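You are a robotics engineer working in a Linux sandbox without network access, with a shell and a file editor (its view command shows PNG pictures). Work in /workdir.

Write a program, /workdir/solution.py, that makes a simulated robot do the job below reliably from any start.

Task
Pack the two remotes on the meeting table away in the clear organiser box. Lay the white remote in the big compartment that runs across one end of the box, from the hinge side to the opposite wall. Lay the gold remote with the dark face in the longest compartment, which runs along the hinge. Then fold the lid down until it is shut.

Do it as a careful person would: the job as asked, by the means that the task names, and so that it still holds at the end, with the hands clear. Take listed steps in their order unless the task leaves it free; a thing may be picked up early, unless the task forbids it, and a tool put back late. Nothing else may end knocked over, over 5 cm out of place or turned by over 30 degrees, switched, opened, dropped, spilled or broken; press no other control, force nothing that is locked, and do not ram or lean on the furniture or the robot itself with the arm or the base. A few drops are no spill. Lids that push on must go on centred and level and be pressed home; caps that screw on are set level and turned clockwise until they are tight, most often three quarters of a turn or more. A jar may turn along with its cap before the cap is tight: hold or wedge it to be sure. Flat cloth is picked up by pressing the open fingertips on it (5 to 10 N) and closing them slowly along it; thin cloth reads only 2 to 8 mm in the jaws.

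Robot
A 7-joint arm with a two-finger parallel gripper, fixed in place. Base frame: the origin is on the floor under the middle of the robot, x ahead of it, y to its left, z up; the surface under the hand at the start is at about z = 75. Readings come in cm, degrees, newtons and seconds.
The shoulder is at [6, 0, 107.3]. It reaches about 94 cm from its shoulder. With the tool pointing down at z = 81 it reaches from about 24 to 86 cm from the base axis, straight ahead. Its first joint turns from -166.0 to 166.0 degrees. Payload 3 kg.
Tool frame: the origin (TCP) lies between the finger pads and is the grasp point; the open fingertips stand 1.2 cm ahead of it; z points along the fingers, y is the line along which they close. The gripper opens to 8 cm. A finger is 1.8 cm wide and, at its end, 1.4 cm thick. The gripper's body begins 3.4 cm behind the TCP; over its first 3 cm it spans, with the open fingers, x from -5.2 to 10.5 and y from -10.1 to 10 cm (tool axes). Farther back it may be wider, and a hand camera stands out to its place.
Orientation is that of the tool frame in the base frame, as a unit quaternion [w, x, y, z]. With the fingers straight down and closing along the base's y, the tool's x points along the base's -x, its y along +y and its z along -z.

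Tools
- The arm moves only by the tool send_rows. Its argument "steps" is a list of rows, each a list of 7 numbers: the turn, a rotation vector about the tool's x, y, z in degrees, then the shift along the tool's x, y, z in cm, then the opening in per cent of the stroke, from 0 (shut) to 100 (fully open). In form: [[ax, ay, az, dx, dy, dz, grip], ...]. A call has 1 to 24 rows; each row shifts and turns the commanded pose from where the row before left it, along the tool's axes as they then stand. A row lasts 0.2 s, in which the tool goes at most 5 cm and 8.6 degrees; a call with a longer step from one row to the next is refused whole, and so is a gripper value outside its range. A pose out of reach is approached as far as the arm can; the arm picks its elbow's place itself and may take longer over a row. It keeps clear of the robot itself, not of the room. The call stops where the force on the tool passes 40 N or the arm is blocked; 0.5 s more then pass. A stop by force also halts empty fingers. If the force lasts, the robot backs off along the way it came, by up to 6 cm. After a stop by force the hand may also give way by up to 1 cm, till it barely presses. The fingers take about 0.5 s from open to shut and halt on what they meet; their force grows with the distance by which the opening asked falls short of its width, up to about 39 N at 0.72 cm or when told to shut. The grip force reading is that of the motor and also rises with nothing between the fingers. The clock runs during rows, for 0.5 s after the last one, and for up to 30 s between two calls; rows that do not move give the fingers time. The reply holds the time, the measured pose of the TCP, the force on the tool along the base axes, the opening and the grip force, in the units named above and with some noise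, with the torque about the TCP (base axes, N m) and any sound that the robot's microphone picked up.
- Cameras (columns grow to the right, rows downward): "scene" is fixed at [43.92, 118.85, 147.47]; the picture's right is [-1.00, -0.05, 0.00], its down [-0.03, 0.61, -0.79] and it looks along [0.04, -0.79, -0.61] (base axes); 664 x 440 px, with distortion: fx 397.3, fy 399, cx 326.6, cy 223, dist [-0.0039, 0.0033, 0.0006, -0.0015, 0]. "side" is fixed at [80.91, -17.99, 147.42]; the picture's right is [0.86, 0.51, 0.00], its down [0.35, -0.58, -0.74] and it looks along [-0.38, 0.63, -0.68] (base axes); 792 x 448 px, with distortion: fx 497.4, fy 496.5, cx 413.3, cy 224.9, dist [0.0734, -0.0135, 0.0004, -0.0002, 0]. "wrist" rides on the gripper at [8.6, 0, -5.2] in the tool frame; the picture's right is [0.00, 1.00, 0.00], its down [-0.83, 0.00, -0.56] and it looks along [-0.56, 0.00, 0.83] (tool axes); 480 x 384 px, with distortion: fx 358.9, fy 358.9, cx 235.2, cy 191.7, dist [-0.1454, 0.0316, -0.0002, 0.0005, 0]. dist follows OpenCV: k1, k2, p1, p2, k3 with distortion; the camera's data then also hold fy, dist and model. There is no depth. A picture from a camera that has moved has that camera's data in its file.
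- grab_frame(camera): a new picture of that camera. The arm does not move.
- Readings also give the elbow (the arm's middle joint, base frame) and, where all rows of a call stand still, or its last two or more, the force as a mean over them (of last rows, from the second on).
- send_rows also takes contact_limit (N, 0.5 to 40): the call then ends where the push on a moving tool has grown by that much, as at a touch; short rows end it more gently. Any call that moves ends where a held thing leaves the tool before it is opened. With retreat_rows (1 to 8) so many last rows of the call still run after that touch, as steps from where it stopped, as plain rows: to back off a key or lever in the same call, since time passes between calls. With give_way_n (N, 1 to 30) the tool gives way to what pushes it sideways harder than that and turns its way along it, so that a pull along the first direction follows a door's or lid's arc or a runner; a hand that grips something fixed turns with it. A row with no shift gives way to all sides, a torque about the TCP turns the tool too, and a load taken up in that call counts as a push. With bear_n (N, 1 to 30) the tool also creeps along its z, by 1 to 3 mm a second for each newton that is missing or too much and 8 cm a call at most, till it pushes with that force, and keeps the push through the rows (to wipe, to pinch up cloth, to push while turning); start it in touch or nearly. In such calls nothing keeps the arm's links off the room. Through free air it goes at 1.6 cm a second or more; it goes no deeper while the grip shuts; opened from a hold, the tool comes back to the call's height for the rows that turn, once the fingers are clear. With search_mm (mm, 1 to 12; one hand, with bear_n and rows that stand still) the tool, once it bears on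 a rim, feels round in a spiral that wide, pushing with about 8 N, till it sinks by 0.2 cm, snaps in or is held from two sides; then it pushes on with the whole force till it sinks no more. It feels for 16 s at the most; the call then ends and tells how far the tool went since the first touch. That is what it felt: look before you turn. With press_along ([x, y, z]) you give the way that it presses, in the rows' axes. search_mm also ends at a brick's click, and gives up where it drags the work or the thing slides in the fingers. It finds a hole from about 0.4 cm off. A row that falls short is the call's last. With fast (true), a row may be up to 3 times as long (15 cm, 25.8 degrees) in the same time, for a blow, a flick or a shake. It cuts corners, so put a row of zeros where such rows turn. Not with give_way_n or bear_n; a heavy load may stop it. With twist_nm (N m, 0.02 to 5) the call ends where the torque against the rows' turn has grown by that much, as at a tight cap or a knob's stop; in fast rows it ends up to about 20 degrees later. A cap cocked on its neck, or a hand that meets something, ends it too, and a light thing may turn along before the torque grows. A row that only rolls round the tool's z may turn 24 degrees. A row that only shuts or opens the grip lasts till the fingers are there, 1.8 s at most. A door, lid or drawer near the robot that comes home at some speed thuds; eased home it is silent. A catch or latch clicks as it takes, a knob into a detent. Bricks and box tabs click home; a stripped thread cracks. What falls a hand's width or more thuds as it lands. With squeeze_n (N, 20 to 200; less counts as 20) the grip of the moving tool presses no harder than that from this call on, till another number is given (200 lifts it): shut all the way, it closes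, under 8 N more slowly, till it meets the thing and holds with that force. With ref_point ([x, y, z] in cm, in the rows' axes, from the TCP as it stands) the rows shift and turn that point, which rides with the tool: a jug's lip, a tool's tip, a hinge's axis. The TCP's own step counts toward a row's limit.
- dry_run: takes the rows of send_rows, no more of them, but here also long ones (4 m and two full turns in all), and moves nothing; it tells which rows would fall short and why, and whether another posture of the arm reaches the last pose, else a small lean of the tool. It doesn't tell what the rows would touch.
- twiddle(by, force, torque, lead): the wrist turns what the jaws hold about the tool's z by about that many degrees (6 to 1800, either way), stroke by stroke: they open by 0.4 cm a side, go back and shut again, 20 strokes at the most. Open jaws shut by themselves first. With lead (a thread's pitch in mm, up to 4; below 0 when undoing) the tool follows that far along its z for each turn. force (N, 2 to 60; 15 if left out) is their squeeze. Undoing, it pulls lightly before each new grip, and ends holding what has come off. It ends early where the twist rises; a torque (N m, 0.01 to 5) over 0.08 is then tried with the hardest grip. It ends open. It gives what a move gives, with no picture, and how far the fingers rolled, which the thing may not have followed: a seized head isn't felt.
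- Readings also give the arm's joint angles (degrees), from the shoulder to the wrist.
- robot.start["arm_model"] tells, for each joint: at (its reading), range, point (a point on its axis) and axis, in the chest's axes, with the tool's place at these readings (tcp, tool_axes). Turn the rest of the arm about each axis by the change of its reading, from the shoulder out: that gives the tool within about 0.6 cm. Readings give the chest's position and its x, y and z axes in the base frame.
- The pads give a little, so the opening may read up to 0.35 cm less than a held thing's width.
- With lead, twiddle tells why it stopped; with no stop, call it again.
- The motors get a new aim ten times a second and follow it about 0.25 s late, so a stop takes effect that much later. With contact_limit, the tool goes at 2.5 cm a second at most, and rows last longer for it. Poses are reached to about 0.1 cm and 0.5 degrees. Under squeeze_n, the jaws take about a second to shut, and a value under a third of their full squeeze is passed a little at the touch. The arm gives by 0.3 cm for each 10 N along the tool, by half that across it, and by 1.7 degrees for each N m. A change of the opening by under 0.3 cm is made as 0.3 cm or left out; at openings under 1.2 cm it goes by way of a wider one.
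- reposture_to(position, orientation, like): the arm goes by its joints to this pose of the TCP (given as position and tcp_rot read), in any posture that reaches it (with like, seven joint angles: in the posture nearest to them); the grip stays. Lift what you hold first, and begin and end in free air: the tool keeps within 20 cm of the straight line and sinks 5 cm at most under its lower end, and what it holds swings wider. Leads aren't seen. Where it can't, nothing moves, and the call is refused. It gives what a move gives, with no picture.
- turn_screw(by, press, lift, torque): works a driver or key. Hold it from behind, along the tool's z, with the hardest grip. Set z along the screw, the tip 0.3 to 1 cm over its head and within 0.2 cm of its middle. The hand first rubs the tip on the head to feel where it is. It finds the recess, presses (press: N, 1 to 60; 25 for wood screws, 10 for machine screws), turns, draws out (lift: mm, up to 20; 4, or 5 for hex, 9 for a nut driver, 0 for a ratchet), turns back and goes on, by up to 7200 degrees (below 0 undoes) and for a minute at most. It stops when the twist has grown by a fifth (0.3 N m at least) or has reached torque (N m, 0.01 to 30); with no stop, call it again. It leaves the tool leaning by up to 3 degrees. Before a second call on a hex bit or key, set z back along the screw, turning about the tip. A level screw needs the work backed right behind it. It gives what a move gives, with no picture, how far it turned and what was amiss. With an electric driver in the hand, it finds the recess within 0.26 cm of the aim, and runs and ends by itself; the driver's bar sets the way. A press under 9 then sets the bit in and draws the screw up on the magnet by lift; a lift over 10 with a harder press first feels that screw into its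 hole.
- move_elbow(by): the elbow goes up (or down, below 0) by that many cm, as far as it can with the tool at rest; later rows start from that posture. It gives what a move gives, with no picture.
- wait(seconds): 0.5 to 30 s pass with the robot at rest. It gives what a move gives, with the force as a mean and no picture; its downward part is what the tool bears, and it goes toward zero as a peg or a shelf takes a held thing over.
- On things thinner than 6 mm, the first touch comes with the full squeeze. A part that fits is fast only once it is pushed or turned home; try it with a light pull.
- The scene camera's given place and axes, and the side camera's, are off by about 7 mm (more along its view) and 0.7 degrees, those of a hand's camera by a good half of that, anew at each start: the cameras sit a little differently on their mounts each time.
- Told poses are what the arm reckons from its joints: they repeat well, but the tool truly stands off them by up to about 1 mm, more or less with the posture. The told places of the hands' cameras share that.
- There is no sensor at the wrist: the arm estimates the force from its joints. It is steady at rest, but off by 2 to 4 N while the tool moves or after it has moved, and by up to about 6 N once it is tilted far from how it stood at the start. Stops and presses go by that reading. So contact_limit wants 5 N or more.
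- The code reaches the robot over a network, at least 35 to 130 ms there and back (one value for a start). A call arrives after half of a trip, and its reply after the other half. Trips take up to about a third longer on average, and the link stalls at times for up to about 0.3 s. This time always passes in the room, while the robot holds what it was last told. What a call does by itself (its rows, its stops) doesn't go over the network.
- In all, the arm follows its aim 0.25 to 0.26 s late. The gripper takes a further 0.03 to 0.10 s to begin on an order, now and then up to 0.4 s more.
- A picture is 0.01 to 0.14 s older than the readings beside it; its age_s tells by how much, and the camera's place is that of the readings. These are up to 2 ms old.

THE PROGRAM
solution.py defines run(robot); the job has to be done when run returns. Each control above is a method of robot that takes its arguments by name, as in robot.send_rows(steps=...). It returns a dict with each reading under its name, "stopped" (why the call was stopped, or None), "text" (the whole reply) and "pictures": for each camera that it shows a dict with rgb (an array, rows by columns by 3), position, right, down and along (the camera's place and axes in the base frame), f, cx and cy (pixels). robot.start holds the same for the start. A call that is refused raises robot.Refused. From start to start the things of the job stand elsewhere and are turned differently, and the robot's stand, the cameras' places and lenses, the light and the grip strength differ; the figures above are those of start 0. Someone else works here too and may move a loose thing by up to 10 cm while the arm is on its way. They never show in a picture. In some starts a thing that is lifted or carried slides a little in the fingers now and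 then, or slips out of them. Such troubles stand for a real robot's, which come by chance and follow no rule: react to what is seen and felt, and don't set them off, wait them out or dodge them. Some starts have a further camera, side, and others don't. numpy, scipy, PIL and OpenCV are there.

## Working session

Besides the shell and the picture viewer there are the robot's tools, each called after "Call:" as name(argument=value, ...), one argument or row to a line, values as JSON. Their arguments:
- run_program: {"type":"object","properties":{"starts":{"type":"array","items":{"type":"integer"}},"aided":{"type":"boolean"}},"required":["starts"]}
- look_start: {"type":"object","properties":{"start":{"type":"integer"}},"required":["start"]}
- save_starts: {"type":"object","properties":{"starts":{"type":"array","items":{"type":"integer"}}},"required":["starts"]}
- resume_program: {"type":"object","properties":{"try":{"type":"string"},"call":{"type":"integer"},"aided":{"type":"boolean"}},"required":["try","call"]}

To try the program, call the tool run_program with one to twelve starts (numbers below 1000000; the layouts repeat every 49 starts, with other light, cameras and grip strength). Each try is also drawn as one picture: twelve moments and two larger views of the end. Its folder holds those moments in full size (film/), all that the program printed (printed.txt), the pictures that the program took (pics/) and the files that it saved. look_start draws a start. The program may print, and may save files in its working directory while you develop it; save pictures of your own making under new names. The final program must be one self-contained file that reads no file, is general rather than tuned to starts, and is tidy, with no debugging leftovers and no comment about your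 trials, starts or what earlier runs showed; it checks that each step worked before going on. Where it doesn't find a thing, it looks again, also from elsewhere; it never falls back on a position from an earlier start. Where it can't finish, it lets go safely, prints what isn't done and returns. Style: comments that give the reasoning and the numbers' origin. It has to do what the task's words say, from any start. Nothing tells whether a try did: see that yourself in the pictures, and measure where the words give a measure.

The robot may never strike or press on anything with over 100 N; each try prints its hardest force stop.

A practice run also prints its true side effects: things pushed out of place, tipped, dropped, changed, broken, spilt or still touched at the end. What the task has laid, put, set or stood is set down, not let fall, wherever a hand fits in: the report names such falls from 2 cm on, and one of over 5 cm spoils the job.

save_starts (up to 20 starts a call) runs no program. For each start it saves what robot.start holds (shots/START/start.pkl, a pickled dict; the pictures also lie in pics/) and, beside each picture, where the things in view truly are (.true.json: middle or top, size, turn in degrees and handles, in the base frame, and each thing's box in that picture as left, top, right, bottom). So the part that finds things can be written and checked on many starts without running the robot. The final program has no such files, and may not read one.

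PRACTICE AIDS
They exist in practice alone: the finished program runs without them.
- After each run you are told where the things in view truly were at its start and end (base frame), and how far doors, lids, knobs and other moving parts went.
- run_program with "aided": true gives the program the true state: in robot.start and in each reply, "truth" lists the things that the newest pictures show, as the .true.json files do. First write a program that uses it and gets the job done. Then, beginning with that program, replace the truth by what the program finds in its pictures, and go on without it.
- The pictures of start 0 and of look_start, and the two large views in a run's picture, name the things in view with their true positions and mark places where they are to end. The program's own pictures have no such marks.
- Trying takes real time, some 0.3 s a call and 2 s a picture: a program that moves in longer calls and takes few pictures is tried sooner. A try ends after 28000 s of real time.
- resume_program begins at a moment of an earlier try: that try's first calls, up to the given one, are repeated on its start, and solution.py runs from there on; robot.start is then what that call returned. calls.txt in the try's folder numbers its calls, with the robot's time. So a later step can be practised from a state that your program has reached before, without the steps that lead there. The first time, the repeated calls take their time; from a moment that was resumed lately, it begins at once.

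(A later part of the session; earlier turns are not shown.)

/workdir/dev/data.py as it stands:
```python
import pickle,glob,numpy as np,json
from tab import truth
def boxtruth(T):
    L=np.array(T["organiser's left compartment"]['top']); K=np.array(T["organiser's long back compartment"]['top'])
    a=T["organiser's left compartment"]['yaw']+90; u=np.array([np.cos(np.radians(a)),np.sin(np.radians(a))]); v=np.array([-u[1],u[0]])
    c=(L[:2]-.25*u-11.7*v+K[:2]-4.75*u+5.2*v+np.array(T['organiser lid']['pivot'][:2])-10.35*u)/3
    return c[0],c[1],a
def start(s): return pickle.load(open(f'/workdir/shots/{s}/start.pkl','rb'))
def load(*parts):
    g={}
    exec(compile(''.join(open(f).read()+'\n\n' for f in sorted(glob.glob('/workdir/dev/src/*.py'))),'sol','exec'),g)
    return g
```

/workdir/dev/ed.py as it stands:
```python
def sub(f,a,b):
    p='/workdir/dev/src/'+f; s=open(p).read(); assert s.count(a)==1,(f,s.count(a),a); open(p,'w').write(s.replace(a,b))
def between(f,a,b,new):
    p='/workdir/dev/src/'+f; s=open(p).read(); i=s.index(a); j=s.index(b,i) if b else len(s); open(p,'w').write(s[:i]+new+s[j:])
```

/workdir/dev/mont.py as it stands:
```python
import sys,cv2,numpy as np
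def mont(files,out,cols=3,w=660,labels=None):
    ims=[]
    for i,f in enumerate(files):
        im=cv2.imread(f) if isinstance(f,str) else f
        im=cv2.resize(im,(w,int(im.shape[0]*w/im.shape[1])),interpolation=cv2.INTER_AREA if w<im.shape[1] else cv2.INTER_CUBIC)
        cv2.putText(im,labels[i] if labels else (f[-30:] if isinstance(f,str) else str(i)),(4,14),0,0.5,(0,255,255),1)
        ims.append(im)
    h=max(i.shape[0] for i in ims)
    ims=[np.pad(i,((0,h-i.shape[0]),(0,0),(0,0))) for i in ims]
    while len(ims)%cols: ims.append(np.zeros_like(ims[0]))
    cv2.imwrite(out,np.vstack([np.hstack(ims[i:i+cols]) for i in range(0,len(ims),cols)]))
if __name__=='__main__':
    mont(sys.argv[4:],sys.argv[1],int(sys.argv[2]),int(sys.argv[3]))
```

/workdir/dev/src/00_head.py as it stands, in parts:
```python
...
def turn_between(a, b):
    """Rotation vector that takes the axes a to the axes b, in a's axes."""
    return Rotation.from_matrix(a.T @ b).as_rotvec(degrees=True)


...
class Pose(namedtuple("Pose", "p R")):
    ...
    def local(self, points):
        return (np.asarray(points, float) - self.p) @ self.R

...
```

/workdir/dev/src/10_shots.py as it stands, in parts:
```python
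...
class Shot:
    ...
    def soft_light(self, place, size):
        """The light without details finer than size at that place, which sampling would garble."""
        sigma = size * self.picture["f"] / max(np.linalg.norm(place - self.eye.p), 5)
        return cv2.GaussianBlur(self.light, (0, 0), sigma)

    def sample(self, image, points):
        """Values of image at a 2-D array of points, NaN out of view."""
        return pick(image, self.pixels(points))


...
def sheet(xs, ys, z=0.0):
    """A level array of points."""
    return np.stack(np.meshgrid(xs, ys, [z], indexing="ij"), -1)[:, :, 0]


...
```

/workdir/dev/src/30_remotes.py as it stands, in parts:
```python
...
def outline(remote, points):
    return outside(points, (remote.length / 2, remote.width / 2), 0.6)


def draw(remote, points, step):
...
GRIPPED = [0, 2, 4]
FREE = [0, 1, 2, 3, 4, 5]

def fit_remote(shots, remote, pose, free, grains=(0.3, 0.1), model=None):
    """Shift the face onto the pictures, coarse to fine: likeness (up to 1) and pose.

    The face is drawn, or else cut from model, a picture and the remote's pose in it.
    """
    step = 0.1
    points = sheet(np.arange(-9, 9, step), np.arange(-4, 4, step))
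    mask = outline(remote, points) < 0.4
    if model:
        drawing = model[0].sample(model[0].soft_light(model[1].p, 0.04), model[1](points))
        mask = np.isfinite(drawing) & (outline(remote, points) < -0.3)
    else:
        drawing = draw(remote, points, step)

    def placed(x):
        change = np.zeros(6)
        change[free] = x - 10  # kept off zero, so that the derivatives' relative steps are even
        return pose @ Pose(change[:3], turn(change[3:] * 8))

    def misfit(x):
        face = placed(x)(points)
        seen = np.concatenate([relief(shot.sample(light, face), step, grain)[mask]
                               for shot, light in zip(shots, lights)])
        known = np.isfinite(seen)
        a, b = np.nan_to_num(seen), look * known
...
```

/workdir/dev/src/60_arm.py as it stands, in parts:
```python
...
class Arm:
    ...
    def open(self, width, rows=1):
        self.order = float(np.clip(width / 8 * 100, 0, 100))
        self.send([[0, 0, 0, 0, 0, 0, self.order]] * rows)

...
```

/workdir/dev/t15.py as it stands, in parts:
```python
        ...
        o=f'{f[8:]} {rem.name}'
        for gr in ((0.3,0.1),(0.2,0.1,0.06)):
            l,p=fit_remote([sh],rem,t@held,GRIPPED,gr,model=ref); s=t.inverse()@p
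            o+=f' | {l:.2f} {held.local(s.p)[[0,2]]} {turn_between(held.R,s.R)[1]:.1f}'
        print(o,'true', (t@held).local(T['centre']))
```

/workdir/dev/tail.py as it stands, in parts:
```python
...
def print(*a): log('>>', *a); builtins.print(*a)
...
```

```bash
cd /workdir/dev && python3 - <<'P'
s=open('t15.py').read()
s=s.replace("for gr in ((0.3,0.1),(0.2,0.1,0.06)):","for gr in ((0.3,0.15,0.08),):").replace("GRIPPED,gr","FREE,gr").replace("{held.local(s.p)[[0,2]]} {turn_between(held.R,s.R)[1]:.1f}","{held.local(s.p)} {turn_between(held.R,s.R)} age {d.get(\"age_s\")}")
open('t15.py','w').write(s)
P
export OMP_NUM_THREADS=1; python3 t15.py 014_start5 014_start12 017_start20 017_start35
```

```text
014_start5/p029_wrist.pkl white | 0.88 [-0.12  0.01  0.31] [0.42 2.88 0.18] age 0.042 true [-0.01  0.16 -0.87]
014_start5/p051_wrist.pkl gold | 0.72 [-0.16  0.16 -0.12] [-1.38  2.17  1.6 ] age 0.053 true [-0.06 -0.03 -0.95]
014_start12/p030_wrist.pkl white | 0.89 [ 0.08 -0.01  0.16] [-0.28 -1.34  0.05] age 0.022 true [-0.51 -0.75 -0.96]
014_start12/p054_wrist.pkl gold | 0.76 [ 0.22 -0.04  0.39] [-0.18 -2.58 -0.16] age 0.044 true [-0.18 -0.17 -0.86]
017_start20/p047_wrist.pkl white | 0.99 [0.01 0.   0.04] [-0.21 -0.21  0.  ] age 0.041 true [-0.63  0.02 -0.91]
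017_start20/p049_wrist.pkl white | 0.89 [ 0.05  0.05 -0.38] [-0.46  4.44  0.59] age 0.039 true [-0.62  0.08 -1.36]
017_start20/p052_wrist.pkl white | 0.89 [ 0.05  0.05 -0.32] [-0.75  3.19  0.57] age 0.026 true [-0.57  0.08 -1.27]
017_start20/p055_wrist.pkl white | 0.88 [ 0.05  0.05 -0.37] [-0.34  3.88  0.5 ] age 0.036 true [-0.61  0.11 -1.35]
017_start20/p079_wrist.pkl gold | 0.98 [ 0.03 -0.    0.05] [ 0.66 -0.6   0.03] age 0.026 true [-0.2  -0.07 -0.86]
017_start20/p081_wrist.pkl gold | 0.77 [ 0.14  0.05 -0.34] [-2.11  6.36  0.44] age 0.024 true [-0.27  0.11 -1.36]
017_start20/p084_wrist.pkl gold | 0.74 [ 0.17  0.06 -0.32] [-2.78  6.89  0.54] age 0.021 true [-0.29  0.1  -1.42]
017_start35/p029_wrist.pkl white | 0.99 [0. 0. 0.] [ 0.01  0.02 -0.  ] age 0.027 true [-0.03  0.02 -0.87]
017_start35/p031_wrist.pkl white | 0.97 [0.02 0.   0.05] [ 0.16  0.45 -0.04] age 0.027 true [-0.13 -0.01 -0.81]
017_start35/p053_wrist.pkl gold | 0.99 [0.03 0.01 0.04] [ 0.1  -0.16  0.07] age 0.022 true [ 0.13 -0.02 -0.9 ]
017_start35/p055_wrist.pkl gold | 0.88 [ 0.21  0.04 -0.3 ] [0.11 3.96 0.48] age 0.048 true [ 0.01  0.1  -1.36]
```

```bash
cd /workdir/dev && cat > t16.py <<'E'
import pickle,glob,cv2,numpy as np
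from mont import mont
ims=[]
for run,b in (('014_start5','p029'),('014_start12','p054')):
    fs=sorted(glob.glob(f'../runs/{run}/p*_wrist.pkl')); i=[k for k,f in enumerate(fs) if b in f][0]
    A,B=[pickle.load(open(f,'rb')) for f in (fs[i-1],fs[i])]
    g=[cv2.equalizeHist(cv2.cvtColor(d['rgb'],cv2.COLOR_RGB2GRAY)) for d in (A,B)]
    ims+=[A['rgb'][:,:,::-1].copy(),B['rgb'][:,:,::-1].copy(),np.dstack([g[0],g[1],g[1]])]
    print(A['reading']['grip_width'],B['reading']['grip_width'],A['f'],B['f'])
mont(ims,'m1.png',3,420)
E
python3 t16.py
```

```text
4.9 4.9 358.9 358.9
4.64 4.64 358.9 358.9
```

View /workdir/dev/m1.png

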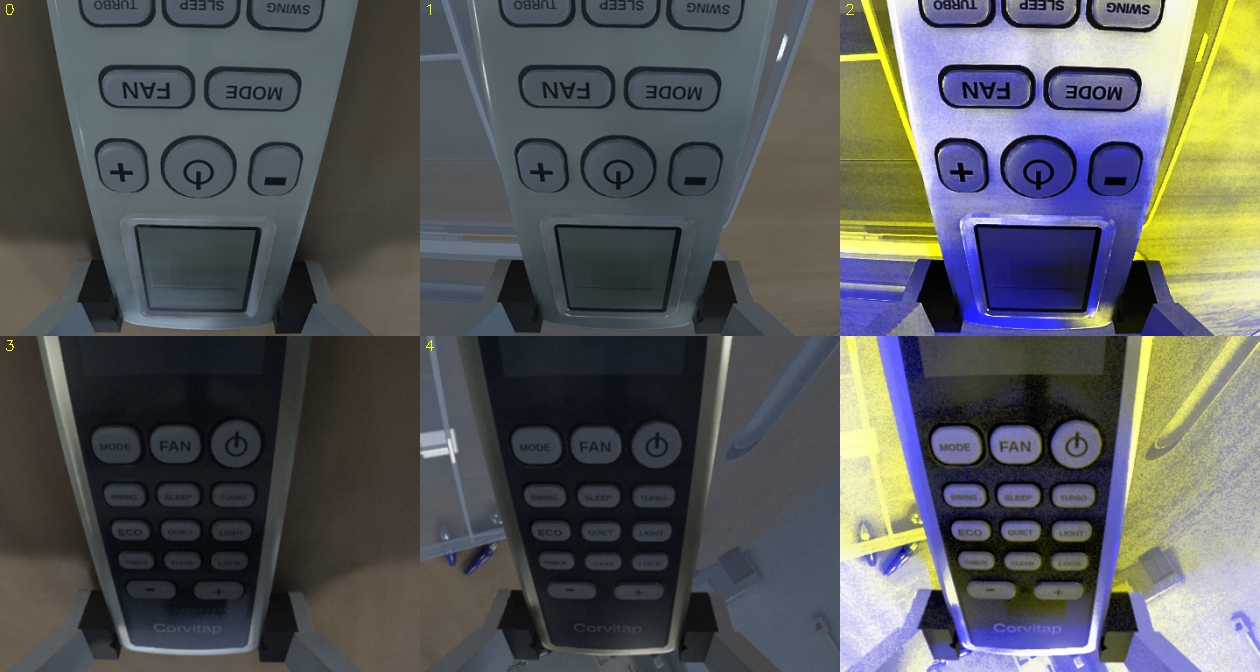

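```bash
cd /workdir/dev && python3 - <<'P'
from ed import *
between('30_remotes.py','def fit_remote','    def placed','''def fit_remote(shots, remote, pose, free, grains=(0.3, 0.1), model=None):
    """Shift the face onto the pictures, coarse to fine: likeness (up to 1) and pose.

    The face is drawn, or else its keys are cut from model, a picture and the remote's pose
    in it; the shine on the bevels around them changes too much to be compared.
    """
    if model:
        step = 0.06
        points = sheet(np.arange(remote.keys[0] - 0.3, remote.keys[1] + 0.3, step), np.arange(-1.8, 1.8, step))
        drawing = model[0].sample(model[0].soft_light(model[1].p, 0.04), model[1](points))
        mask = np.isfinite(drawing)
    else:
        step = 0.1
        points = sheet(np.arange(-9, 9, step), np.arange(-4, 4, step))
        drawing, mask = draw(remote, points, step), outline(remote, points) < 0.4

''')
s=open('t15.py').read()
s=s.replace("for gr in ((0.3,0.15,0.08),):","for gr,FR in (((0.3,0.1),GRIPPED),((0.3,0.1,0.04),GRIPPED),((0.3,0.1,0.04),FREE)):").replace("FREE,gr,model","FR,gr,model").replace("{held.local(s.p)} {turn_between(held.R,s.R)} age {d.get(\"age_s\")}","{held.local(s.p)[[0,2]]} {turn_between(held.R,s.R)[1]:.1f}")
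open('t15.py','w').write(s)
P
export OMP_NUM_THREADS=1; python3 t15.py 014_start1 014_start5 014_start12 017_start20 017_start35 017_start46
```

```text
014_start1/p031_wrist.pkl white | 0.89 [-0.   -0.01] -0.9 | 0.91 [ 0.01 -0.03] -0.8 | 0.92 [ 0.   -0.02] -0.7 true [-0.01 -0.21 -0.91]
014_start1/p053_wrist.pkl gold | 0.99 [ 0.01 -0.02] -0.1 | 0.99 [ 0.01 -0.  ] 0.0 | 0.99 [ 0.01 -0.  ] 0.2 true [-0.12 -0.2  -0.89]
014_start5/p029_wrist.pkl white | 0.98 [-0.  0.] -0.1 | 0.99 [ 0.   -0.01] -0.1 | 0.99 [ 0.   -0.01] -0.1 true [-0.01  0.16 -0.87]
014_start5/p051_wrist.pkl gold | 0.00 [0.01 0.01] 0.1 | 0.00 [0.01 0.01] 0.1 | 0.00 [0.01 0.01] 0.1 true [-0.06 -0.03 -0.95]
014_start12/p030_wrist.pkl white | 0.91 [0.01 0.02] -0.2 | 0.93 [0.01 0.02] -0.3 | 0.93 [-0. -0.] -0.1 true [-0.51 -0.75 -0.96]
014_start12/p054_wrist.pkl gold | 0.86 [0.04 0.09] 0.3 | 0.86 [0.04 0.1 ] -0.0 | 0.86 [0.09 0.18] -0.8 true [-0.18 -0.17 -0.86]
017_start20/p047_wrist.pkl white | 1.00 [0.   0.02] -0.2 | 1.00 [0. 0.] 0.0 | 1.00 [0. 0.] 0.0 true [-0.63  0.02 -0.91]
017_start20/p049_wrist.pkl white | 0.90 [ 0.04 -0.44] 5.1 | 0.90 [ 0.04 -0.44] 4.8 | 0.94 [ 0.04 -0.42] 4.5 true [-0.62  0.08 -1.36]
017_start20/p052_wrist.pkl white | 0.91 [ 0.04 -0.43] 5.1 | 0.90 [ 0.04 -0.44] 4.8 | 0.95 [ 0.04 -0.42] 4.5 true [-0.57  0.08 -1.27]
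017_start20/p055_wrist.pkl white | 0.91 [ 0.04 -0.44] 5.2 | 0.90 [ 0.04 -0.44] 4.8 | 0.95 [ 0.04 -0.42] 4.5 true [-0.61  0.11 -1.35]
017_start20/p079_wrist.pkl gold | 1.00 [0. 0.] -0.0 | 1.00 [0. 0.] -0.0 | 1.00 [0. 0.] -0.0 true [-0.2  -0.07 -0.86]
017_start20/p081_wrist.pkl gold | 0.94 [ 0.03 -0.46] 5.1 | 0.93 [ 0.03 -0.46] 5.1 | 0.97 [ 0.03 -0.47] 5.2 true [-0.27  0.11 -1.36]
017_start20/p084_wrist.pkl gold | 0.94 [ 0.04 -0.45] 5.2 | 0.93 [ 0.04 -0.45] 5.2 | 0.97 [ 0.03 -0.46] 5.2 true [-0.29  0.1  -1.42]
017_start35/p029_wrist.pkl white | 1.00 [-0. -0.] -0.1 | 1.00 [0. 0.] -0.1 | 1.00 [ 0. -0.] -0.0 true [-0.03  0.02 -0.87]
017_start35/p031_wrist.pkl white | 0.93 [0.05 0.17] -2.1 | 0.95 [0.03 0.08] -1.0 | 0.95 [0.03 0.09] -1.0 true [-0.13 -0.01 -0.81]
017_start35/p053_wrist.pkl gold | 1.00 [ 0. -0.] 0.1 | 1.00 [-0. -0.] 0.1 | 1.00 [ 0. -0.] 0.1 true [ 0.13 -0.02 -0.9 ]
017_start35/p055_wrist.pkl gold | 0.92 [ 0.1  -0.48] 5.4 | 0.92 [ 0.1  -0.47] 4.9 | 0.97 [ 0.09 -0.48] 4.9 true [ 0.01  0.1  -1.36]
017_start46/p388_wrist.pkl white | 1.00 [0.   0.01] -0.1 | 1.00 [0. 0.] -0.0 | 1.00 [0. 0.] -0.0 true [ 0.12 -0.26 -0.91]
017_start46/p390_wrist.pkl white | 0.96 [0.01 0.  ] 0.0 | 0.97 [ 0. -0.] -0.0 | 0.97 [-0.   -0.01] 0.0 true [ 0.1  -0.2  -0.95]
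017_start46/p413_wrist.pkl gold | 1.00 [-0.   -0.01] -0.0 | 1.00 [-0. -0.] -0.0 | 1.00 [-0. -0.] -0.1 true [-0.31 -0.03 -0.79]
017_start46/p415_wrist.pkl gold | 0.98 [-0.01  0.01] -0.8 | 0.98 [-0.01  0.02] -0.2 | 0.99 [-0.01  0.02] -0.3 true [-0.22 -0.03 -0.87]
```

```bash
cd /workdir; ls; wc -l src/*.py; cat src/00_head.py src/10_shots.py
```

```text
dev
pics
runs
shots
solution.py
start0wc: 'src/*.py': No such file or directory
cat: src/00_head.py: No such file or directory
cat: src/10_shots.py: No such file or directory
```

```bash
cd /workdir; cat src/20_box.py
```

```text
cat: src/20_box.py: No such file or directory
```

```bash
cd /workdir; cat src/30_remotes.py src/40_room.py
```

```text
cat: src/30_remotes.py: No such file or directory
cat: src/40_room.py: No such file or directory
```

```bash
cd /workdir/dev; ls; cat build.sh; wc -l src/*.py; cat src/00_head.py src/10_shots.py
```

```text
base.py
build.sh
data.py
e1.py
e2.py
e3.py
e4.py
e5.py
e6.py
e7.py
e8.py
e9.py
ed.py
fix.pkl
g1.npy
lay.py
lg.sh
m1.png
m2.png
m3.png
mont.py
opt1.py
opt2.py
ov1.py
pk.py
say.txt
src
t1.py
t10.py
t11.py
t12.py
t13.py
t14.py
t15.py
t16.py
t2.py
t3.py
t4.py
t5.py
t6.py
t7.py
t8.py
t9.py
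tab.py
tail.py
util.py
vis.py
w0.npy
x1.py
x2.py
#!/bin/bash
cd /workdir/dev; python3 - "$@" <<'P'
import glob,sys
s='\n\n'.join(open(f).read().rstrip('\n')+'\n' for f in sorted(glob.glob('src/*.py')))
if sys.argv[1:]!=['final']: s+=open('tail.py').read()+''.join(open(f).read() for f in sys.argv[1:])
compile(s,'s','exec'); open('../solution.py','w').write(s); print(s.count('\n'),'lines')
P
   96 src/00_head.py
  101 src/10_shots.py
  100 src/20_box.py
  133 src/30_remotes.py
  162 src/40_room.py
  215 src/50_plan.py
   78 src/60_arm.py
  419 src/70_job.py
 1304 total
"""Pack two remotes into the clear organiser box and fold its lid shut.

Lengths are in cm and angles in degrees.  The box frame has its origin on the
floor under the middle of the box, u from the front wall to the hinge, v along
the hinge towards the big compartment, and z as in the base frame.
"""
import itertools
import re
from collections import namedtuple

import cv2
import numpy as np
from scipy.optimize import differential_evolution, least_squares
from scipy.spatial.transform import Rotation

UP = np.array([0.0, 0.0, 1.0])
TABLE = 75.0
SHOULDER = np.array([6.0, 0.0, 107.3])


class GiveUp(Exception):
    """The job cannot be carried on safely."""


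class Mishap(Exception):
    """A step went wrong in a way that a new look and a new plan may mend."""


def unit(v):
    return np.asarray(v, float) / np.linalg.norm(v, axis=-1, keepdims=True)


def turn(vector):
    """Rotation matrix of a rotation vector."""
    return Rotation.from_rotvec(vector, degrees=True).as_matrix()


def tilted(yaw, pitch, roll):
    angles = np.stack(np.broadcast_arrays(yaw, pitch, roll), -1)
    return Rotation.from_euler("ZYX", angles, degrees=True).as_matrix()


def turn_between(a, b):
    """Rotation vector that takes the axes a to the axes b, in a's axes."""
    return Rotation.from_matrix(a.T @ b).as_rotvec(degrees=True)


def wrap(angle, span=360):
    return (angle + span / 2) % span - span / 2


def bearing(v):
    return np.degrees(np.arctan2(v[1], v[0]))


class Pose(namedtuple("Pose", "p R")):
    """A frame, or a stack of frames: the origin p and the axes as the columns of R."""

    def __call__(self, points):
        origin = self.p[:, None] if self.p.ndim > 1 else self.p
        return origin + np.asarray(points, float) @ np.swapaxes(self.R, -1, -2)

    def __matmul__(self, other):
        return Pose(self.p + (self.R @ other.p[..., None])[..., 0], self.R @ other.R)

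    def local(self, points):
        return (np.asarray(points, float) - self.p) @ self.R

    def inverse(self):
        return Pose(-self.p @ self.R, self.R.T)

    def moved(self, shift):
        return Pose(self.p + shift, self.R)

    def only(self, which):
        return Pose(self.p[which], self.R[which])

    def apart(self, other):
        """Distance and angle to another frame."""
        return np.linalg.norm(self.p - other.p), np.linalg.norm(turn_between(self.R, other.R))

    @property
    def yaw(self):
        return bearing(self.R[:, 0])


def stack(poses):
    return Pose(*map(np.array, zip(*poses)))


def level(x, y, z, yaw):
    return Pose(np.array([x, y, z], float), turn(yaw * UP))


def grid(*axes):
    return np.array(list(itertools.product(*axes)), float)
# ---------------------------------------------------------------- pictures

class Shot:
    """A picture with the camera that took it."""

    def __init__(self, picture):
        self.picture = picture
        self.told = Pose(np.array(picture["position"], float),
                         np.c_[picture["right"], picture["down"], picture["along"]])
        self.eye = self.told
        # Logarithms of the colours, so that contrasts do not depend on the light.
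        self.tone = np.log(np.asarray(picture["rgb"], np.float32) + 8)
        self.light = self.tone.mean(axis=2)
        self.blueness = self.tone[..., 2] - self.tone[..., 0]

    def correct(self, fix):
        """Shift (fix[:3]) and turn (fix[3:]) the camera on its mount."""
        self.eye = self.told @ Pose(np.asarray(fix[:3], float), turn(fix[3:]))
        return self

    def pixels(self, points):
        """Where points show in the picture; far outside it for those out of view."""
        pic, q = self.picture, self.eye.local(points)
        x, y = np.moveaxis(q[..., :2] / np.maximum(q[..., 2:], 1e-3), -1, 0)
        k1, k2, p1, p2, k3 = pic.get("dist", np.zeros(5))
        r2 = x * x + y * y
        gain = 1 + r2 * (k1 + r2 * (k2 + r2 * k3))
        col = pic["f"] * (x * gain + 2 * p1 * x * y + p2 * (r2 + 2 * x * x))
        row = pic.get("fy", pic["f"]) * (y * gain + 2 * p2 * x * y + p1 * (r2 + 2 * y * y))
        at = np.stack([col + pic["cx"], row + pic["cy"]], -1)
        return np.where((r2 < 1.6)[..., None], at, -1e3)  # beyond, the lens model folds back

    def soft_light(self, place, size):
        """The light without details finer than size at that place, which sampling would garble."""
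        sigma = size * self.picture["f"] / max(np.linalg.norm(place - self.eye.p), 5)
        return cv2.GaussianBlur(self.light, (0, 0), sigma)

    def sample(self, image, points):
        """Values of image at a 2-D array of points, NaN out of view."""
        return pick(image, self.pixels(points))


def pick(image, pixels):
    return cv2.remap(image, pixels.astype(np.float32), None, cv2.INTER_LINEAR,
                     borderValue=(np.nan,) * 4)


def sheet(xs, ys, z=0.0):
    """A level array of points."""
    return np.stack(np.meshgrid(xs, ys, [z], indexing="ij"), -1)[:, :, 0]


def smooth(image, sigma):
    """Gaussian blur that passes over NaN."""
    known = np.isfinite(image).astype(np.float32)
    total = cv2.GaussianBlur(np.nan_to_num(image), (0, 0), sigma)
    return total / np.maximum(cv2.GaussianBlur(known, (0, 0), sigma), 1e-3)


def outside(points, half, corner):
    """Signed distance of points from a rounded rectangle about the origin."""
    x, y = (np.abs(points[..., i]) - half[i] + corner for i in (0, 1))
    return beyond(x, y) - corner


def beyond(x, y):
    """Signed distance from the corner x < 0, y < 0."""
    return np.sqrt(np.maximum(x, 0) ** 2 + np.maximum(y, 0) ** 2) + np.minimum(np.maximum(x, y), 0)


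def scan(area, maps, stencil, size, yaws):
    """Best score, and the yaw that gives it, of a stencil at each point of area.

    stencil(points) gives a weight array for each map; size is its radius.
    """
    step = area[1, 0, 0] - area[0, 0, 0]
    span = np.arange(-int(size / step), int(size / step) + 1) * step
    maps = [np.nan_to_num(m).astype(np.float32) for m in maps]
    best, best_yaw = np.full(area.shape[:2], -np.inf), np.zeros(area.shape[:2])
    for yaw in yaws:
        weights = stencil(level(0, 0, 0, yaw).local(sheet(span, span)))
        score = sum(cv2.filter2D(m, -1, w.astype(np.float32), borderType=cv2.BORDER_CONSTANT)
                    for m, w in zip(maps, weights))
        best_yaw[score > best] = yaw
        best = np.maximum(best, score)
    return best, best_yaw


def peaks(area, score, yaw, count, apart):
    """The best places of a scan, as (score, pose)."""
    found, score = [], score.copy()
    for _ in range(count):
        at = np.unravel_index(score.argmax(), score.shape)
        if np.isfinite(score[at]):
            found.append((float(score[at]), level(*area[at], yaw[at])))
        score[np.linalg.norm(area - area[at], axis=-1) < apart] = -np.inf
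    return found


def share(mask):
    return mask / mask.sum()
```

```bash
cd /workdir/dev; cat src/20_box.py
```

```text
# ---------------------------------------------------------------- the box

# The box's measures, taken from calibrated pictures of it.
RIM = 80.44
FLOOR = 75.2
BOX_MIDDLE, BOX_HALF = np.array([0.25, 0, 0]), (9.45, 16.85)
DIVIDERS = [((-0.23, -16.3), (-0.23, 6.2)), ((-8.7, 6.52), (9.1, 6.52)),
            ((-8.7, -8.29), (-0.5, -8.29)), ((-8.7, -0.37), (-0.5, -0.37))]
RINGS = list(itertools.product((-6.01, 6.53), (-13.38, 13.43)))  # moulded in the floor
RING_RADIUS, RING_TOP = 1.36, 75.34


def off_dividers(points):
    return np.min([outside(points[..., :2] - np.add(a, b) / 2, np.subtract(b, a) / 2, 0)
                   for a, b in DIVIDERS], axis=0)


def box_stencil(points):
    """Bright thin lines along rim and dividers; greyer inside than the wood around."""
    rim = outside(points - BOX_MIDDLE, BOX_HALF, 2)
    lines = sum(share(np.exp(-(d / 0.3) ** 2)) - share(np.exp(-(d / 0.9) ** 2))
                for d in (rim, off_dividers(points)))
    return lines, share(rim < -1) - share((rim > 1) & (rim < 4) & (points[..., 0] < 6))


def spot_box(shot, near=None):
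    """Likely poses of the box in one picture, to about 1 cm, as (score, pose)."""
    if near is None:
        xs, ys, yaws = np.arange(-15, 105, 0.3), np.arange(-95, 95, 0.3), np.arange(-135, 135, 2.5)
    else:
        xs, ys = near.p[:2, None] + np.arange(-33, 33, 0.3)
        yaws = near.yaw + np.arange(-40, 41, 2.0)
    area = sheet(xs, ys, RIM)
    blue, grey = shot.sample(shot.tone[..., 2].copy(), area), shot.sample(shot.blueness, area)
    lines = np.tanh((blue - smooth(blue, 2.5)) / 0.04)
    grey = np.tanh((grey - np.nanmedian(grey)) / 0.2) * 0.3
    score, yaw = scan(area, [lines, grey], box_stencil, 23, yaws)
    return [(s, Pose(p.p * [1, 1, 0], p.R)) for s, p in peaks(area, score, yaw, 3, 4)]


def box_marks():
    """Points on the box's thin bright lines, and each line's direction there."""
    points, ways = [], []
    for a, b in DIVIDERS:
        line = np.linspace([*a, RIM], [*b, RIM], int(np.linalg.norm(np.subtract(a, b)) * 2))
        points += list(line)
        ways += [unit(line[1] - line[0])] * len(line)
    for middle, angle in itertools.product(RINGS, range(0, 360, 18)):
        spoke = level(*middle, RING_TOP, angle)
        points.append(spoke([RING_RADIUS, 0, 0]))
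        ways.append(spoke.R[:, 1])
    return np.array(points), np.array(ways)


def profiles(shot, image, points, ways, offsets):
    """Cuts through image across lines: pixels, unit normals and values at offsets."""
    at = shot.pixels(points)
    along = shot.pixels(points + 0.05 * ways) - at
    along /= np.linalg.norm(along, axis=1, keepdims=True) + 1e-9
    normal = along[:, ::-1] * [1, -1]
    cut = at[:, None] + offsets[:, None] * normal[:, None]
    return at, normal, np.mean([pick(image, cut + k * along[:, None]) for k in (-1, 0, 1)], axis=0)


def ridges(shot, points, ways, reach):
    """The bright line within reach pixels of each point: found?, its pixel, its normal."""
    offsets = np.arange(-reach - 2.5, reach + 2.51, 0.25)
    at, normal, cut = profiles(shot, cv2.GaussianBlur(shot.tone[..., 2], (0, 0), 0.7), points, ways, offsets)
    left, middle, right = cut[:, :-20], cut[:, 10:-10], cut[:, 20:]
    # A line is brighter than both its sides, which the edge of a lamp's reflection is not.
    height = np.nan_to_num(middle - np.maximum(left, right))
    best = np.where(height > 0.02, middle - (left + right) / 2, 0).argmax(axis=1)
    found = height[np.arange(len(at)), best] > 0.03
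    return found, at + offsets[10 + best, None] * normal, normal


def fit_box(shots, box, fix, calibrate=False):
    """Fit the box's lines to hand-camera pictures: pose, camera fix, share of lines met.

    With calibrate, and pictures from several sides, the camera's seat on its mount
    (off by about 0.4 cm and 0.4 degrees) is fitted too.
    """
    points, ways = box_marks()

    def unpack(x):
        return level(x[0], x[1], 0, x[2]), x[3:] if calibrate else fix

    def misfit(x):
        pose, mount = unpack(x)
        return np.concatenate([((shot.correct(mount).pixels(pose(points)) - at) * normal).sum(axis=1)[found]
                               for shot, (found, at, normal) in zip(shots, seen)] + [x[3:] * 2])

    x = np.r_[box.p[:2], box.yaw, fix if calibrate else []]
    for reach in (12, 8, 5, 3, 2):
        box, mount = unpack(x)
        seen = [ridges(shot.correct(mount), box(points), ways @ box.R.T, reach) for shot in shots]
        if sum(found.sum() for found, _, _ in seen) < 20:
            return box, fix, 0.0
        x = least_squares(misfit, x, loss="cauchy", f_scale=reach / 4).x
    return (*unpack(x), (np.abs(misfit(x)) < 0.8).sum() / len(points) / len(shots))
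```

```bash
cd /workdir/dev; cat src/30_remotes.py src/40_room.py
```

```text
# ---------------------------------------------------------------- the remotes

# A remote's frame lies in the middle of its face: x towards the display, z out of the face.
# face lists what is printed on it, measured in averaged close views, as
# (log brightness against the table, xs, ys, half length, half width, corner radius).
# keys is the stretch of x that carries keys, which no finger may press.
Remote = namedtuple("Remote", "name length width keys face")
THICK = 1.8
WHITE = Remote("white", 15.0, 4.9, (-4.4, 2.0), [
    (0.6, [0], [0], 7.5, 2.45, 0.8),
    (0.3, [-6.5], [0], 0.33, 1.5, 0.1),
    (-0.2, [-5.33], [1.33], 0.32, 0.32, 0),
    (0.4, [-4.0, -2.9, -1.8], [-1.27, 0, 1.27], 0.4, 0.6, 0.35),
    (0.4, [-0.5], [-0.88, 0.88], 0.42, 0.85, 0.4),
    (0.4, [1.15], [-1.5, 1.5], 0.68, 0.55, 0.5),
    (0.35, [1.15], [0], 0.78, 0.78, 0.78),
    (0.3, [4.55], [0], 1.85, 1.48, 0)])
GOLD = Remote("gold", 13.7, 4.7, (-3.8, 1.3), [
    (0.4, [0], [0], 6.85, 2.33, 0.7),
    (-0.5, [0], [0], 6.35, 1.92, 0.4),
    (-0.1, [-5.28], [0], 0.2, 1.08, 0.1),
    (0.1, [-3.41], [-0.9, 0.9], 0.34, 0.67, 0.3),
    (0.1, [-2.26, -1.31, -0.35], [-1.16, 0, 1.16], 0.3, 0.45, 0.28),
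    (0.1, [0.82], [-1.16, 0, 1.16], 0.43, 0.48, 0.4),
    (-0.3, [3.83], [0], 1.77, 1.56, 0)])
# The label on the lid is found in the same way as a remote's face.
LABEL = Remote("label", 10.7, 1.2, None, [
    (0.35, [0], [0], 5.35, 0.6, 0),
    (-0.2, [-0.05], [0], 1.9, 0.38, 0),
    (0.05, [-4.05], [0], 0.85, 0.22, 0)])
LABEL_SHUT = level(-8.0, 1.2, 81.6, 90)


def outline(remote, points):
    return outside(points, (remote.length / 2, remote.width / 2), 0.6)


def draw(remote, points, step):
    image = np.zeros(points.shape[:2], np.float32)
    for tone, xs, ys, *half, corner in remote.face:
        for middle in grid(xs, ys, [0]):
            cover = np.clip(0.5 - outside(points - middle, half, corner) / step, 0, 1)
            image += cover * (tone - image)
    return image


def relief(image, step, grain):
    """Details from grain to 0.6 cm, clipped so that glare counts no more than print."""
    detail = np.tanh((smooth(image, grain / step) - smooth(image, 0.6 / step)) / 0.12)
    return np.where(np.isfinite(image), detail, np.nan)


def spot_remote(shot, remote, area, count):
    """Likely poses of a remote lying flat in the level area, as (likeness, pose)."""
    step = area[1, 0, 0] - area[0, 0, 0]

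    def stencil(points):
        edge = outline(remote, points)
        look = relief(draw(remote, points, step), step, 0.15) * (edge < 0.6)
        return look / np.abs(look).sum(), share(edge < -0.5) - share((edge > 0.5) & (edge < 2))

    grey = shot.sample(shot.blueness, area)
    maps = [relief(shot.sample(shot.light, area), step, 0.15),
            np.tanh((grey - np.nanmedian(grey)) / 0.2) * 0.3]
    score, yaw = scan(area, maps, stencil, 10, range(0, 360, 5))
    fits = [fit_remote([shot], remote, end, FLAT, (0.3, 0.15))
            for _, pose in peaks(area, score, yaw, count, 3)
            for end in (pose, pose @ level(0, 0, 0, 180))]
    return sorted(fits, key=lambda fit: -fit[0])


# The ways a remote can be off, as shifts along and turns about its own x, y, z.
FLAT = [0, 1, 5]
GRIPPED = [0, 2, 4]
FREE = [0, 1, 2, 3, 4, 5]


def fit_remote(shots, remote, pose, free, grains=(0.3, 0.1), model=None):
    """Shift the face onto the pictures, coarse to fine: likeness (up to 1) and pose.

    The face is drawn, or else its keys are cut from model, a picture and the remote's pose
    in it; the shine on the bevels around them changes too much to be compared.
    """
    if model:
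        step = 0.06
        points = sheet(np.arange(remote.keys[0] - 0.3, remote.keys[1] + 0.3, step), np.arange(-1.8, 1.8, step))
        drawing = model[0].sample(model[0].soft_light(model[1].p, 0.04), model[1](points))
        mask = np.isfinite(drawing)
    else:
        step = 0.1
        points = sheet(np.arange(-9, 9, step), np.arange(-4, 4, step))
        drawing, mask = draw(remote, points, step), outline(remote, points) < 0.4

    def placed(x):
        change = np.zeros(6)
        change[free] = x - 10  # kept off zero, so that the derivatives' relative steps are even
        return pose @ Pose(change[:3], turn(change[3:] * 8))

    def misfit(x):
        face = placed(x)(points)
        seen = np.concatenate([relief(shot.sample(light, face), step, grain)[mask]
                               for shot, light in zip(shots, lights)])
        known = np.isfinite(seen)
        a, b = np.nan_to_num(seen), look * known
        return a / (np.linalg.norm(a) + 1e-6) - b / (np.linalg.norm(b) + 1e-6), known.mean()

    x, lights = np.full(len(free), 10.0), [shot.soft_light(pose.p, 0.04) for shot in shots]
    for grain in grains:
        look = np.tile(relief(drawing, step, grain)[mask], len(shots))
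        x = least_squares(lambda x: misfit(x)[0], x, diff_step=0.003, max_nfev=12, ftol=1e-3,
                          bounds=(5, 15)).x
    error, shown = misfit(x)
    return (1 - error @ error / 2) * min(1, shown / 0.5), placed(x)


class Wood:
    """A map of where some picture shows bare table around the box."""

    def __init__(self, shots, box):
        self.box, span = box, np.arange(-60, 60, 0.5)
        area, bare = box(sheet(span, span, TABLE)), np.zeros((len(span),) * 2, bool)
        for shot in shots:
            tone = shot.sample(cv2.GaussianBlur(shot.tone, (0, 0), 1), area)
            if np.isfinite(tone[80:, 60:200]).any():
                tone -= np.nanmedian(tone[80:, 60:200], axis=(0, 1))  # mostly wood, by the box and behind it
                light = tone.mean(axis=2, keepdims=True)  # shadows change this, but not the hue
                bare |= (np.abs(tone - light).max(axis=2) < 0.08) & (np.abs(light[..., 0]) < 0.5)
        self.bare = cv2.erode(bare.astype(np.uint8), np.ones((5, 5), np.uint8)) > 0

    def doubt(self, points):
        """The share of points that are not known to have 1 cm of bare table around them."""
        u, v = np.clip(self.box.local(points)[..., :2] * 2 + 120, 0, 239).astype(int).reshape(-1, 2).T
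        return 1 - self.bare[u, v].mean()
# ---------------------------------------------------------------- clearances

HINGE = np.array([10.35, 0, 80.3])
LIP, LIP_V = 20.4, 3.6  # the lips beside the latch: how far from the hinge, and where along v
FACE = TABLE + THICK
STANDING = 86.0  # the hinge's friction holds the lid only from about 85 to 88 degrees
DOWN = np.diag([1.0, -1.0, -1.0])  # tool pointing down, the camera towards +x
# Middle and half sizes of each remote's compartment, and the direction of its length.
BAYS = {"white": (np.array([0.25, 11.58, 0]), (9.25, 5.0), 0),
        "gold": (np.array([4.68, -5.1, 0]), (4.8, 11.5), 90)}


def lid_frame(box, angle):
    """On the hinge, x from the lid's front edge to the hinge, z out of its top."""
    return box @ Pose(HINGE, turn([0, angle, 0]))


def loop(x0, x1, y0, y1, z, step):
    """Points round a level rectangle."""
    xs, ys = (np.linspace(a, b, int(np.ceil(abs(b - a) / step)) + 1) for a, b in ((x0, x1), (y0, y1)))
    return np.r_[grid(xs, [y0, y1], [z]), grid([x0, x1], ys[1:-1], [z]).reshape(-1, 3)]


# The gripper's housing, a box on it and the camera, as cuts across the tool's z:
# (x from, x to, half width, distance behind the TCP), measured in pictures and by touch.
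HOUSING = np.concatenate([loop(x0, x1, -y, y, -back, 1.0) for x0, x1, y, back in [
    (-1.8, 1.8, 9.2, 3.4), (-1.3, 1.3, 10.05, 4.3), (-2.3, 2.3, 9.5, 4.6), (-2.2, 2.2, 10.1, 6),
    (-3.2, 3.2, 8.5, 7), (-2.2, 2.2, 10.1, 9), (-3.2, 3.2, 8, 11), (-5.2, -3, 1.8, 4.5),
    (-5.2, -3, 1.8, 9.3), (3, 6, 1.7, 5), (7.3, 7.3, 1.7, 3.7), (9.7, 9.7, 1.7, 5),
    (11.2, 11.2, 1.7, 7.3)]])


def finger_points(opening):
    """The fingers, 1.4 thick at the tips, widen outwards to 2.55 at their roots."""
    zs = np.arange(1.2, -3.4, -0.35)
    thick = np.interp(-zs, [-1.2, 0.3, 2.2], [1.4, 1.45, 2.55])
    edges = [grid([-0.9, 0.9], [opening / 2, opening / 2 + t], [z]) for z, t in zip(zs, thick)]
    finger = np.concatenate(edges + [loop(-0.9, 0.9, opening / 2, opening / 2 + 1.4, 1.2, 0.5)])
    return np.r_[finger, finger * [1, -1, 1]]


def remote_points(remote):
    x, y = remote.length / 2, remote.width / 2
    return np.r_[loop(-x, x, -y, y, 0, 0.5), loop(-x, x, -y, y, -THICK, 0.5)]


def wrist(tool):
    """The wrist's middle, 20.7 behind the TCP and 8.8 aside towards the shoulder; and that way."""
    z = tool.R[..., 2]
    back = tool.p - 20.7 * z
    inward = SHOULDER - back
    inward = unit(inward - z * (inward * z).sum(axis=-1, keepdims=True))
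    return back + 8.8 * inward, inward


def heading(tool):
    """The hand's roll on the wrist: 0 with the camera towards the robot."""
    inward, x = wrist(tool)[1], tool.R[..., 0]
    sine = (np.cross(x, inward) * tool.R[..., 2]).sum(axis=-1)
    return wrap(np.degrees(np.arctan2(sine, (x * inward).sum(axis=-1))) - 45) + 45


def aimed(p, z, roll):
    """The tool at p, pointing along z, with the given heading."""
    x = turn(-z * roll) @ wrist(Pose(p, np.c_[z, z, z]))[1]
    return Pose(p, np.c_[x, np.cross(z, x), z])


def stretch(tool):
    return np.linalg.norm(wrist(tool)[0] - SHOULDER, axis=-1)


def overreach(tool):
    """Above 0 where the arm can't take a pose.  By its joint ranges the wrist gets from
    20 to 71.9 from the shoulder, and the heading from -119 to 209."""
    span = stretch(tool)
    return np.max([span - 71.4, 21 - span, (np.abs(heading(tool) - 45) - 155) / 5], axis=0)


def within_reach(tool):
    """The same pose, shifted level towards or away from the shoulder as far as needed."""
    outward = unit((tool.p - SHOULDER) * [1, 1, 0])
    for _ in range(5):
        tool = tool.moved(outward * (np.clip(stretch(tool), 23, 71) - stretch(tool)))
    return tool


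def arm_points(tool):
    """Middles of balls of radius 5.5 that cover wrist and forearm, with the elbow up."""
    joint = wrist(tool)[0]
    way = unit(SHOULDER - joint)
    span = np.clip(np.linalg.norm(SHOULDER - joint, axis=-1, keepdims=True), 20, 72)
    cosine = (span ** 2 + 39.3 ** 2 - 32.7 ** 2) / (2 * span * 39.3)  # forearm and upper arm
    forearm = way * cosine + unit(UP - way * way[:, 2:]) * np.sqrt(np.maximum(1 - cosine ** 2, 0))
    hand = tool([[0, 0, -14], [0, -4, -14], [0, 0, -18], [0, 0, -22]])
    return np.concatenate([hand, joint[:, None] + forearm[:, None] * np.c_[[0, 5, 10, 16, 22]]], axis=1)


def prism(side, z, low, high):
    """Distance from a body that spans low to high in z and whose outline is side away."""
    return beyond(side, np.maximum(z - high, low - z))


class Room:
    """What is known to stand on the table."""

    lid_top = 1.45

    def __init__(self, box, lid):
        self.box, self.lid = box, lid
        self.remotes = {}

    def with_lid(self, lid):
        room = Room(self.box, lid)
        room.remotes = self.remotes
        return room

    def box_gap(self, points):
        q = self.box.local(points)
        side = np.minimum(np.abs(outside(q - BOX_MIDDLE, BOX_HALF, 2)) - 0.25, off_dividers(q) - 0.08)
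        return prism(side, q[..., 2], 0, RIM + 0.05)

    def lid_gap(self, points):
        """The lid is a tray; a hand touches its inside 0.9 behind the plane of its edge."""
        q = lid_frame(self.box, self.lid).local(points)
        side = outside(q - [-10.1, 0, 0], (9.75, 17.2), 2)
        latch = outside(q - [-20.4, 0, 0], (0.8, 2.2), 0)
        return np.min([prism(side, q[..., 2], 0.9, self.lid_top), prism(latch, q[..., 2], -2.2, 1),
                       prism(np.abs(side + 0.15) - 0.15, q[..., 2], 0, 1.45)], axis=0)

    def gap(self, points, but=None):
        gaps = [self.box_gap(points), self.lid_gap(points) - 0.2]  # a touch would topple the lid
        for remote in (WHITE, GOLD):
            if remote is not but and remote.name in self.remotes:
                q = self.remotes[remote.name].local(points)
                gaps.append(prism(outline(remote, q), q[..., 2], -THICK, 0))
        return np.min(gaps, axis=0)

    def clearance(self, tools, opening, remote=None, held=None):
        """Least gap of hand, arm and a held remote for each of a stack of tool poses."""
        hand = tools(np.r_[HOUSING, finger_points(opening)])
        gaps = [self.gap(hand, remote), hand[:, :len(HOUSING), 2] - TABLE,
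                self.gap(arm_points(tools), remote) - 5.7]
        if held is not None:
            load = tools(held(remote_points(remote)))
            gaps += [self.gap(load, remote), load[..., 2] - TABLE + 0.5]
        return np.concatenate(gaps, axis=1).min(axis=1)


class Bay(Room):
    """The room made solid around one compartment and behind the lid, so that a search
    for a pose in it always feels which way is out."""

    lid_top = 40

    def __init__(self, room, remote):
        super().__init__(room.box, room.lid)
        self.middle, self.half, _ = BAYS[remote.name]

    def box_gap(self, points):
        q = self.box.local(points)
        return beyond(-outside(q - self.middle, self.half, 0.5), q[..., 2] - RIM - 0.05)
```

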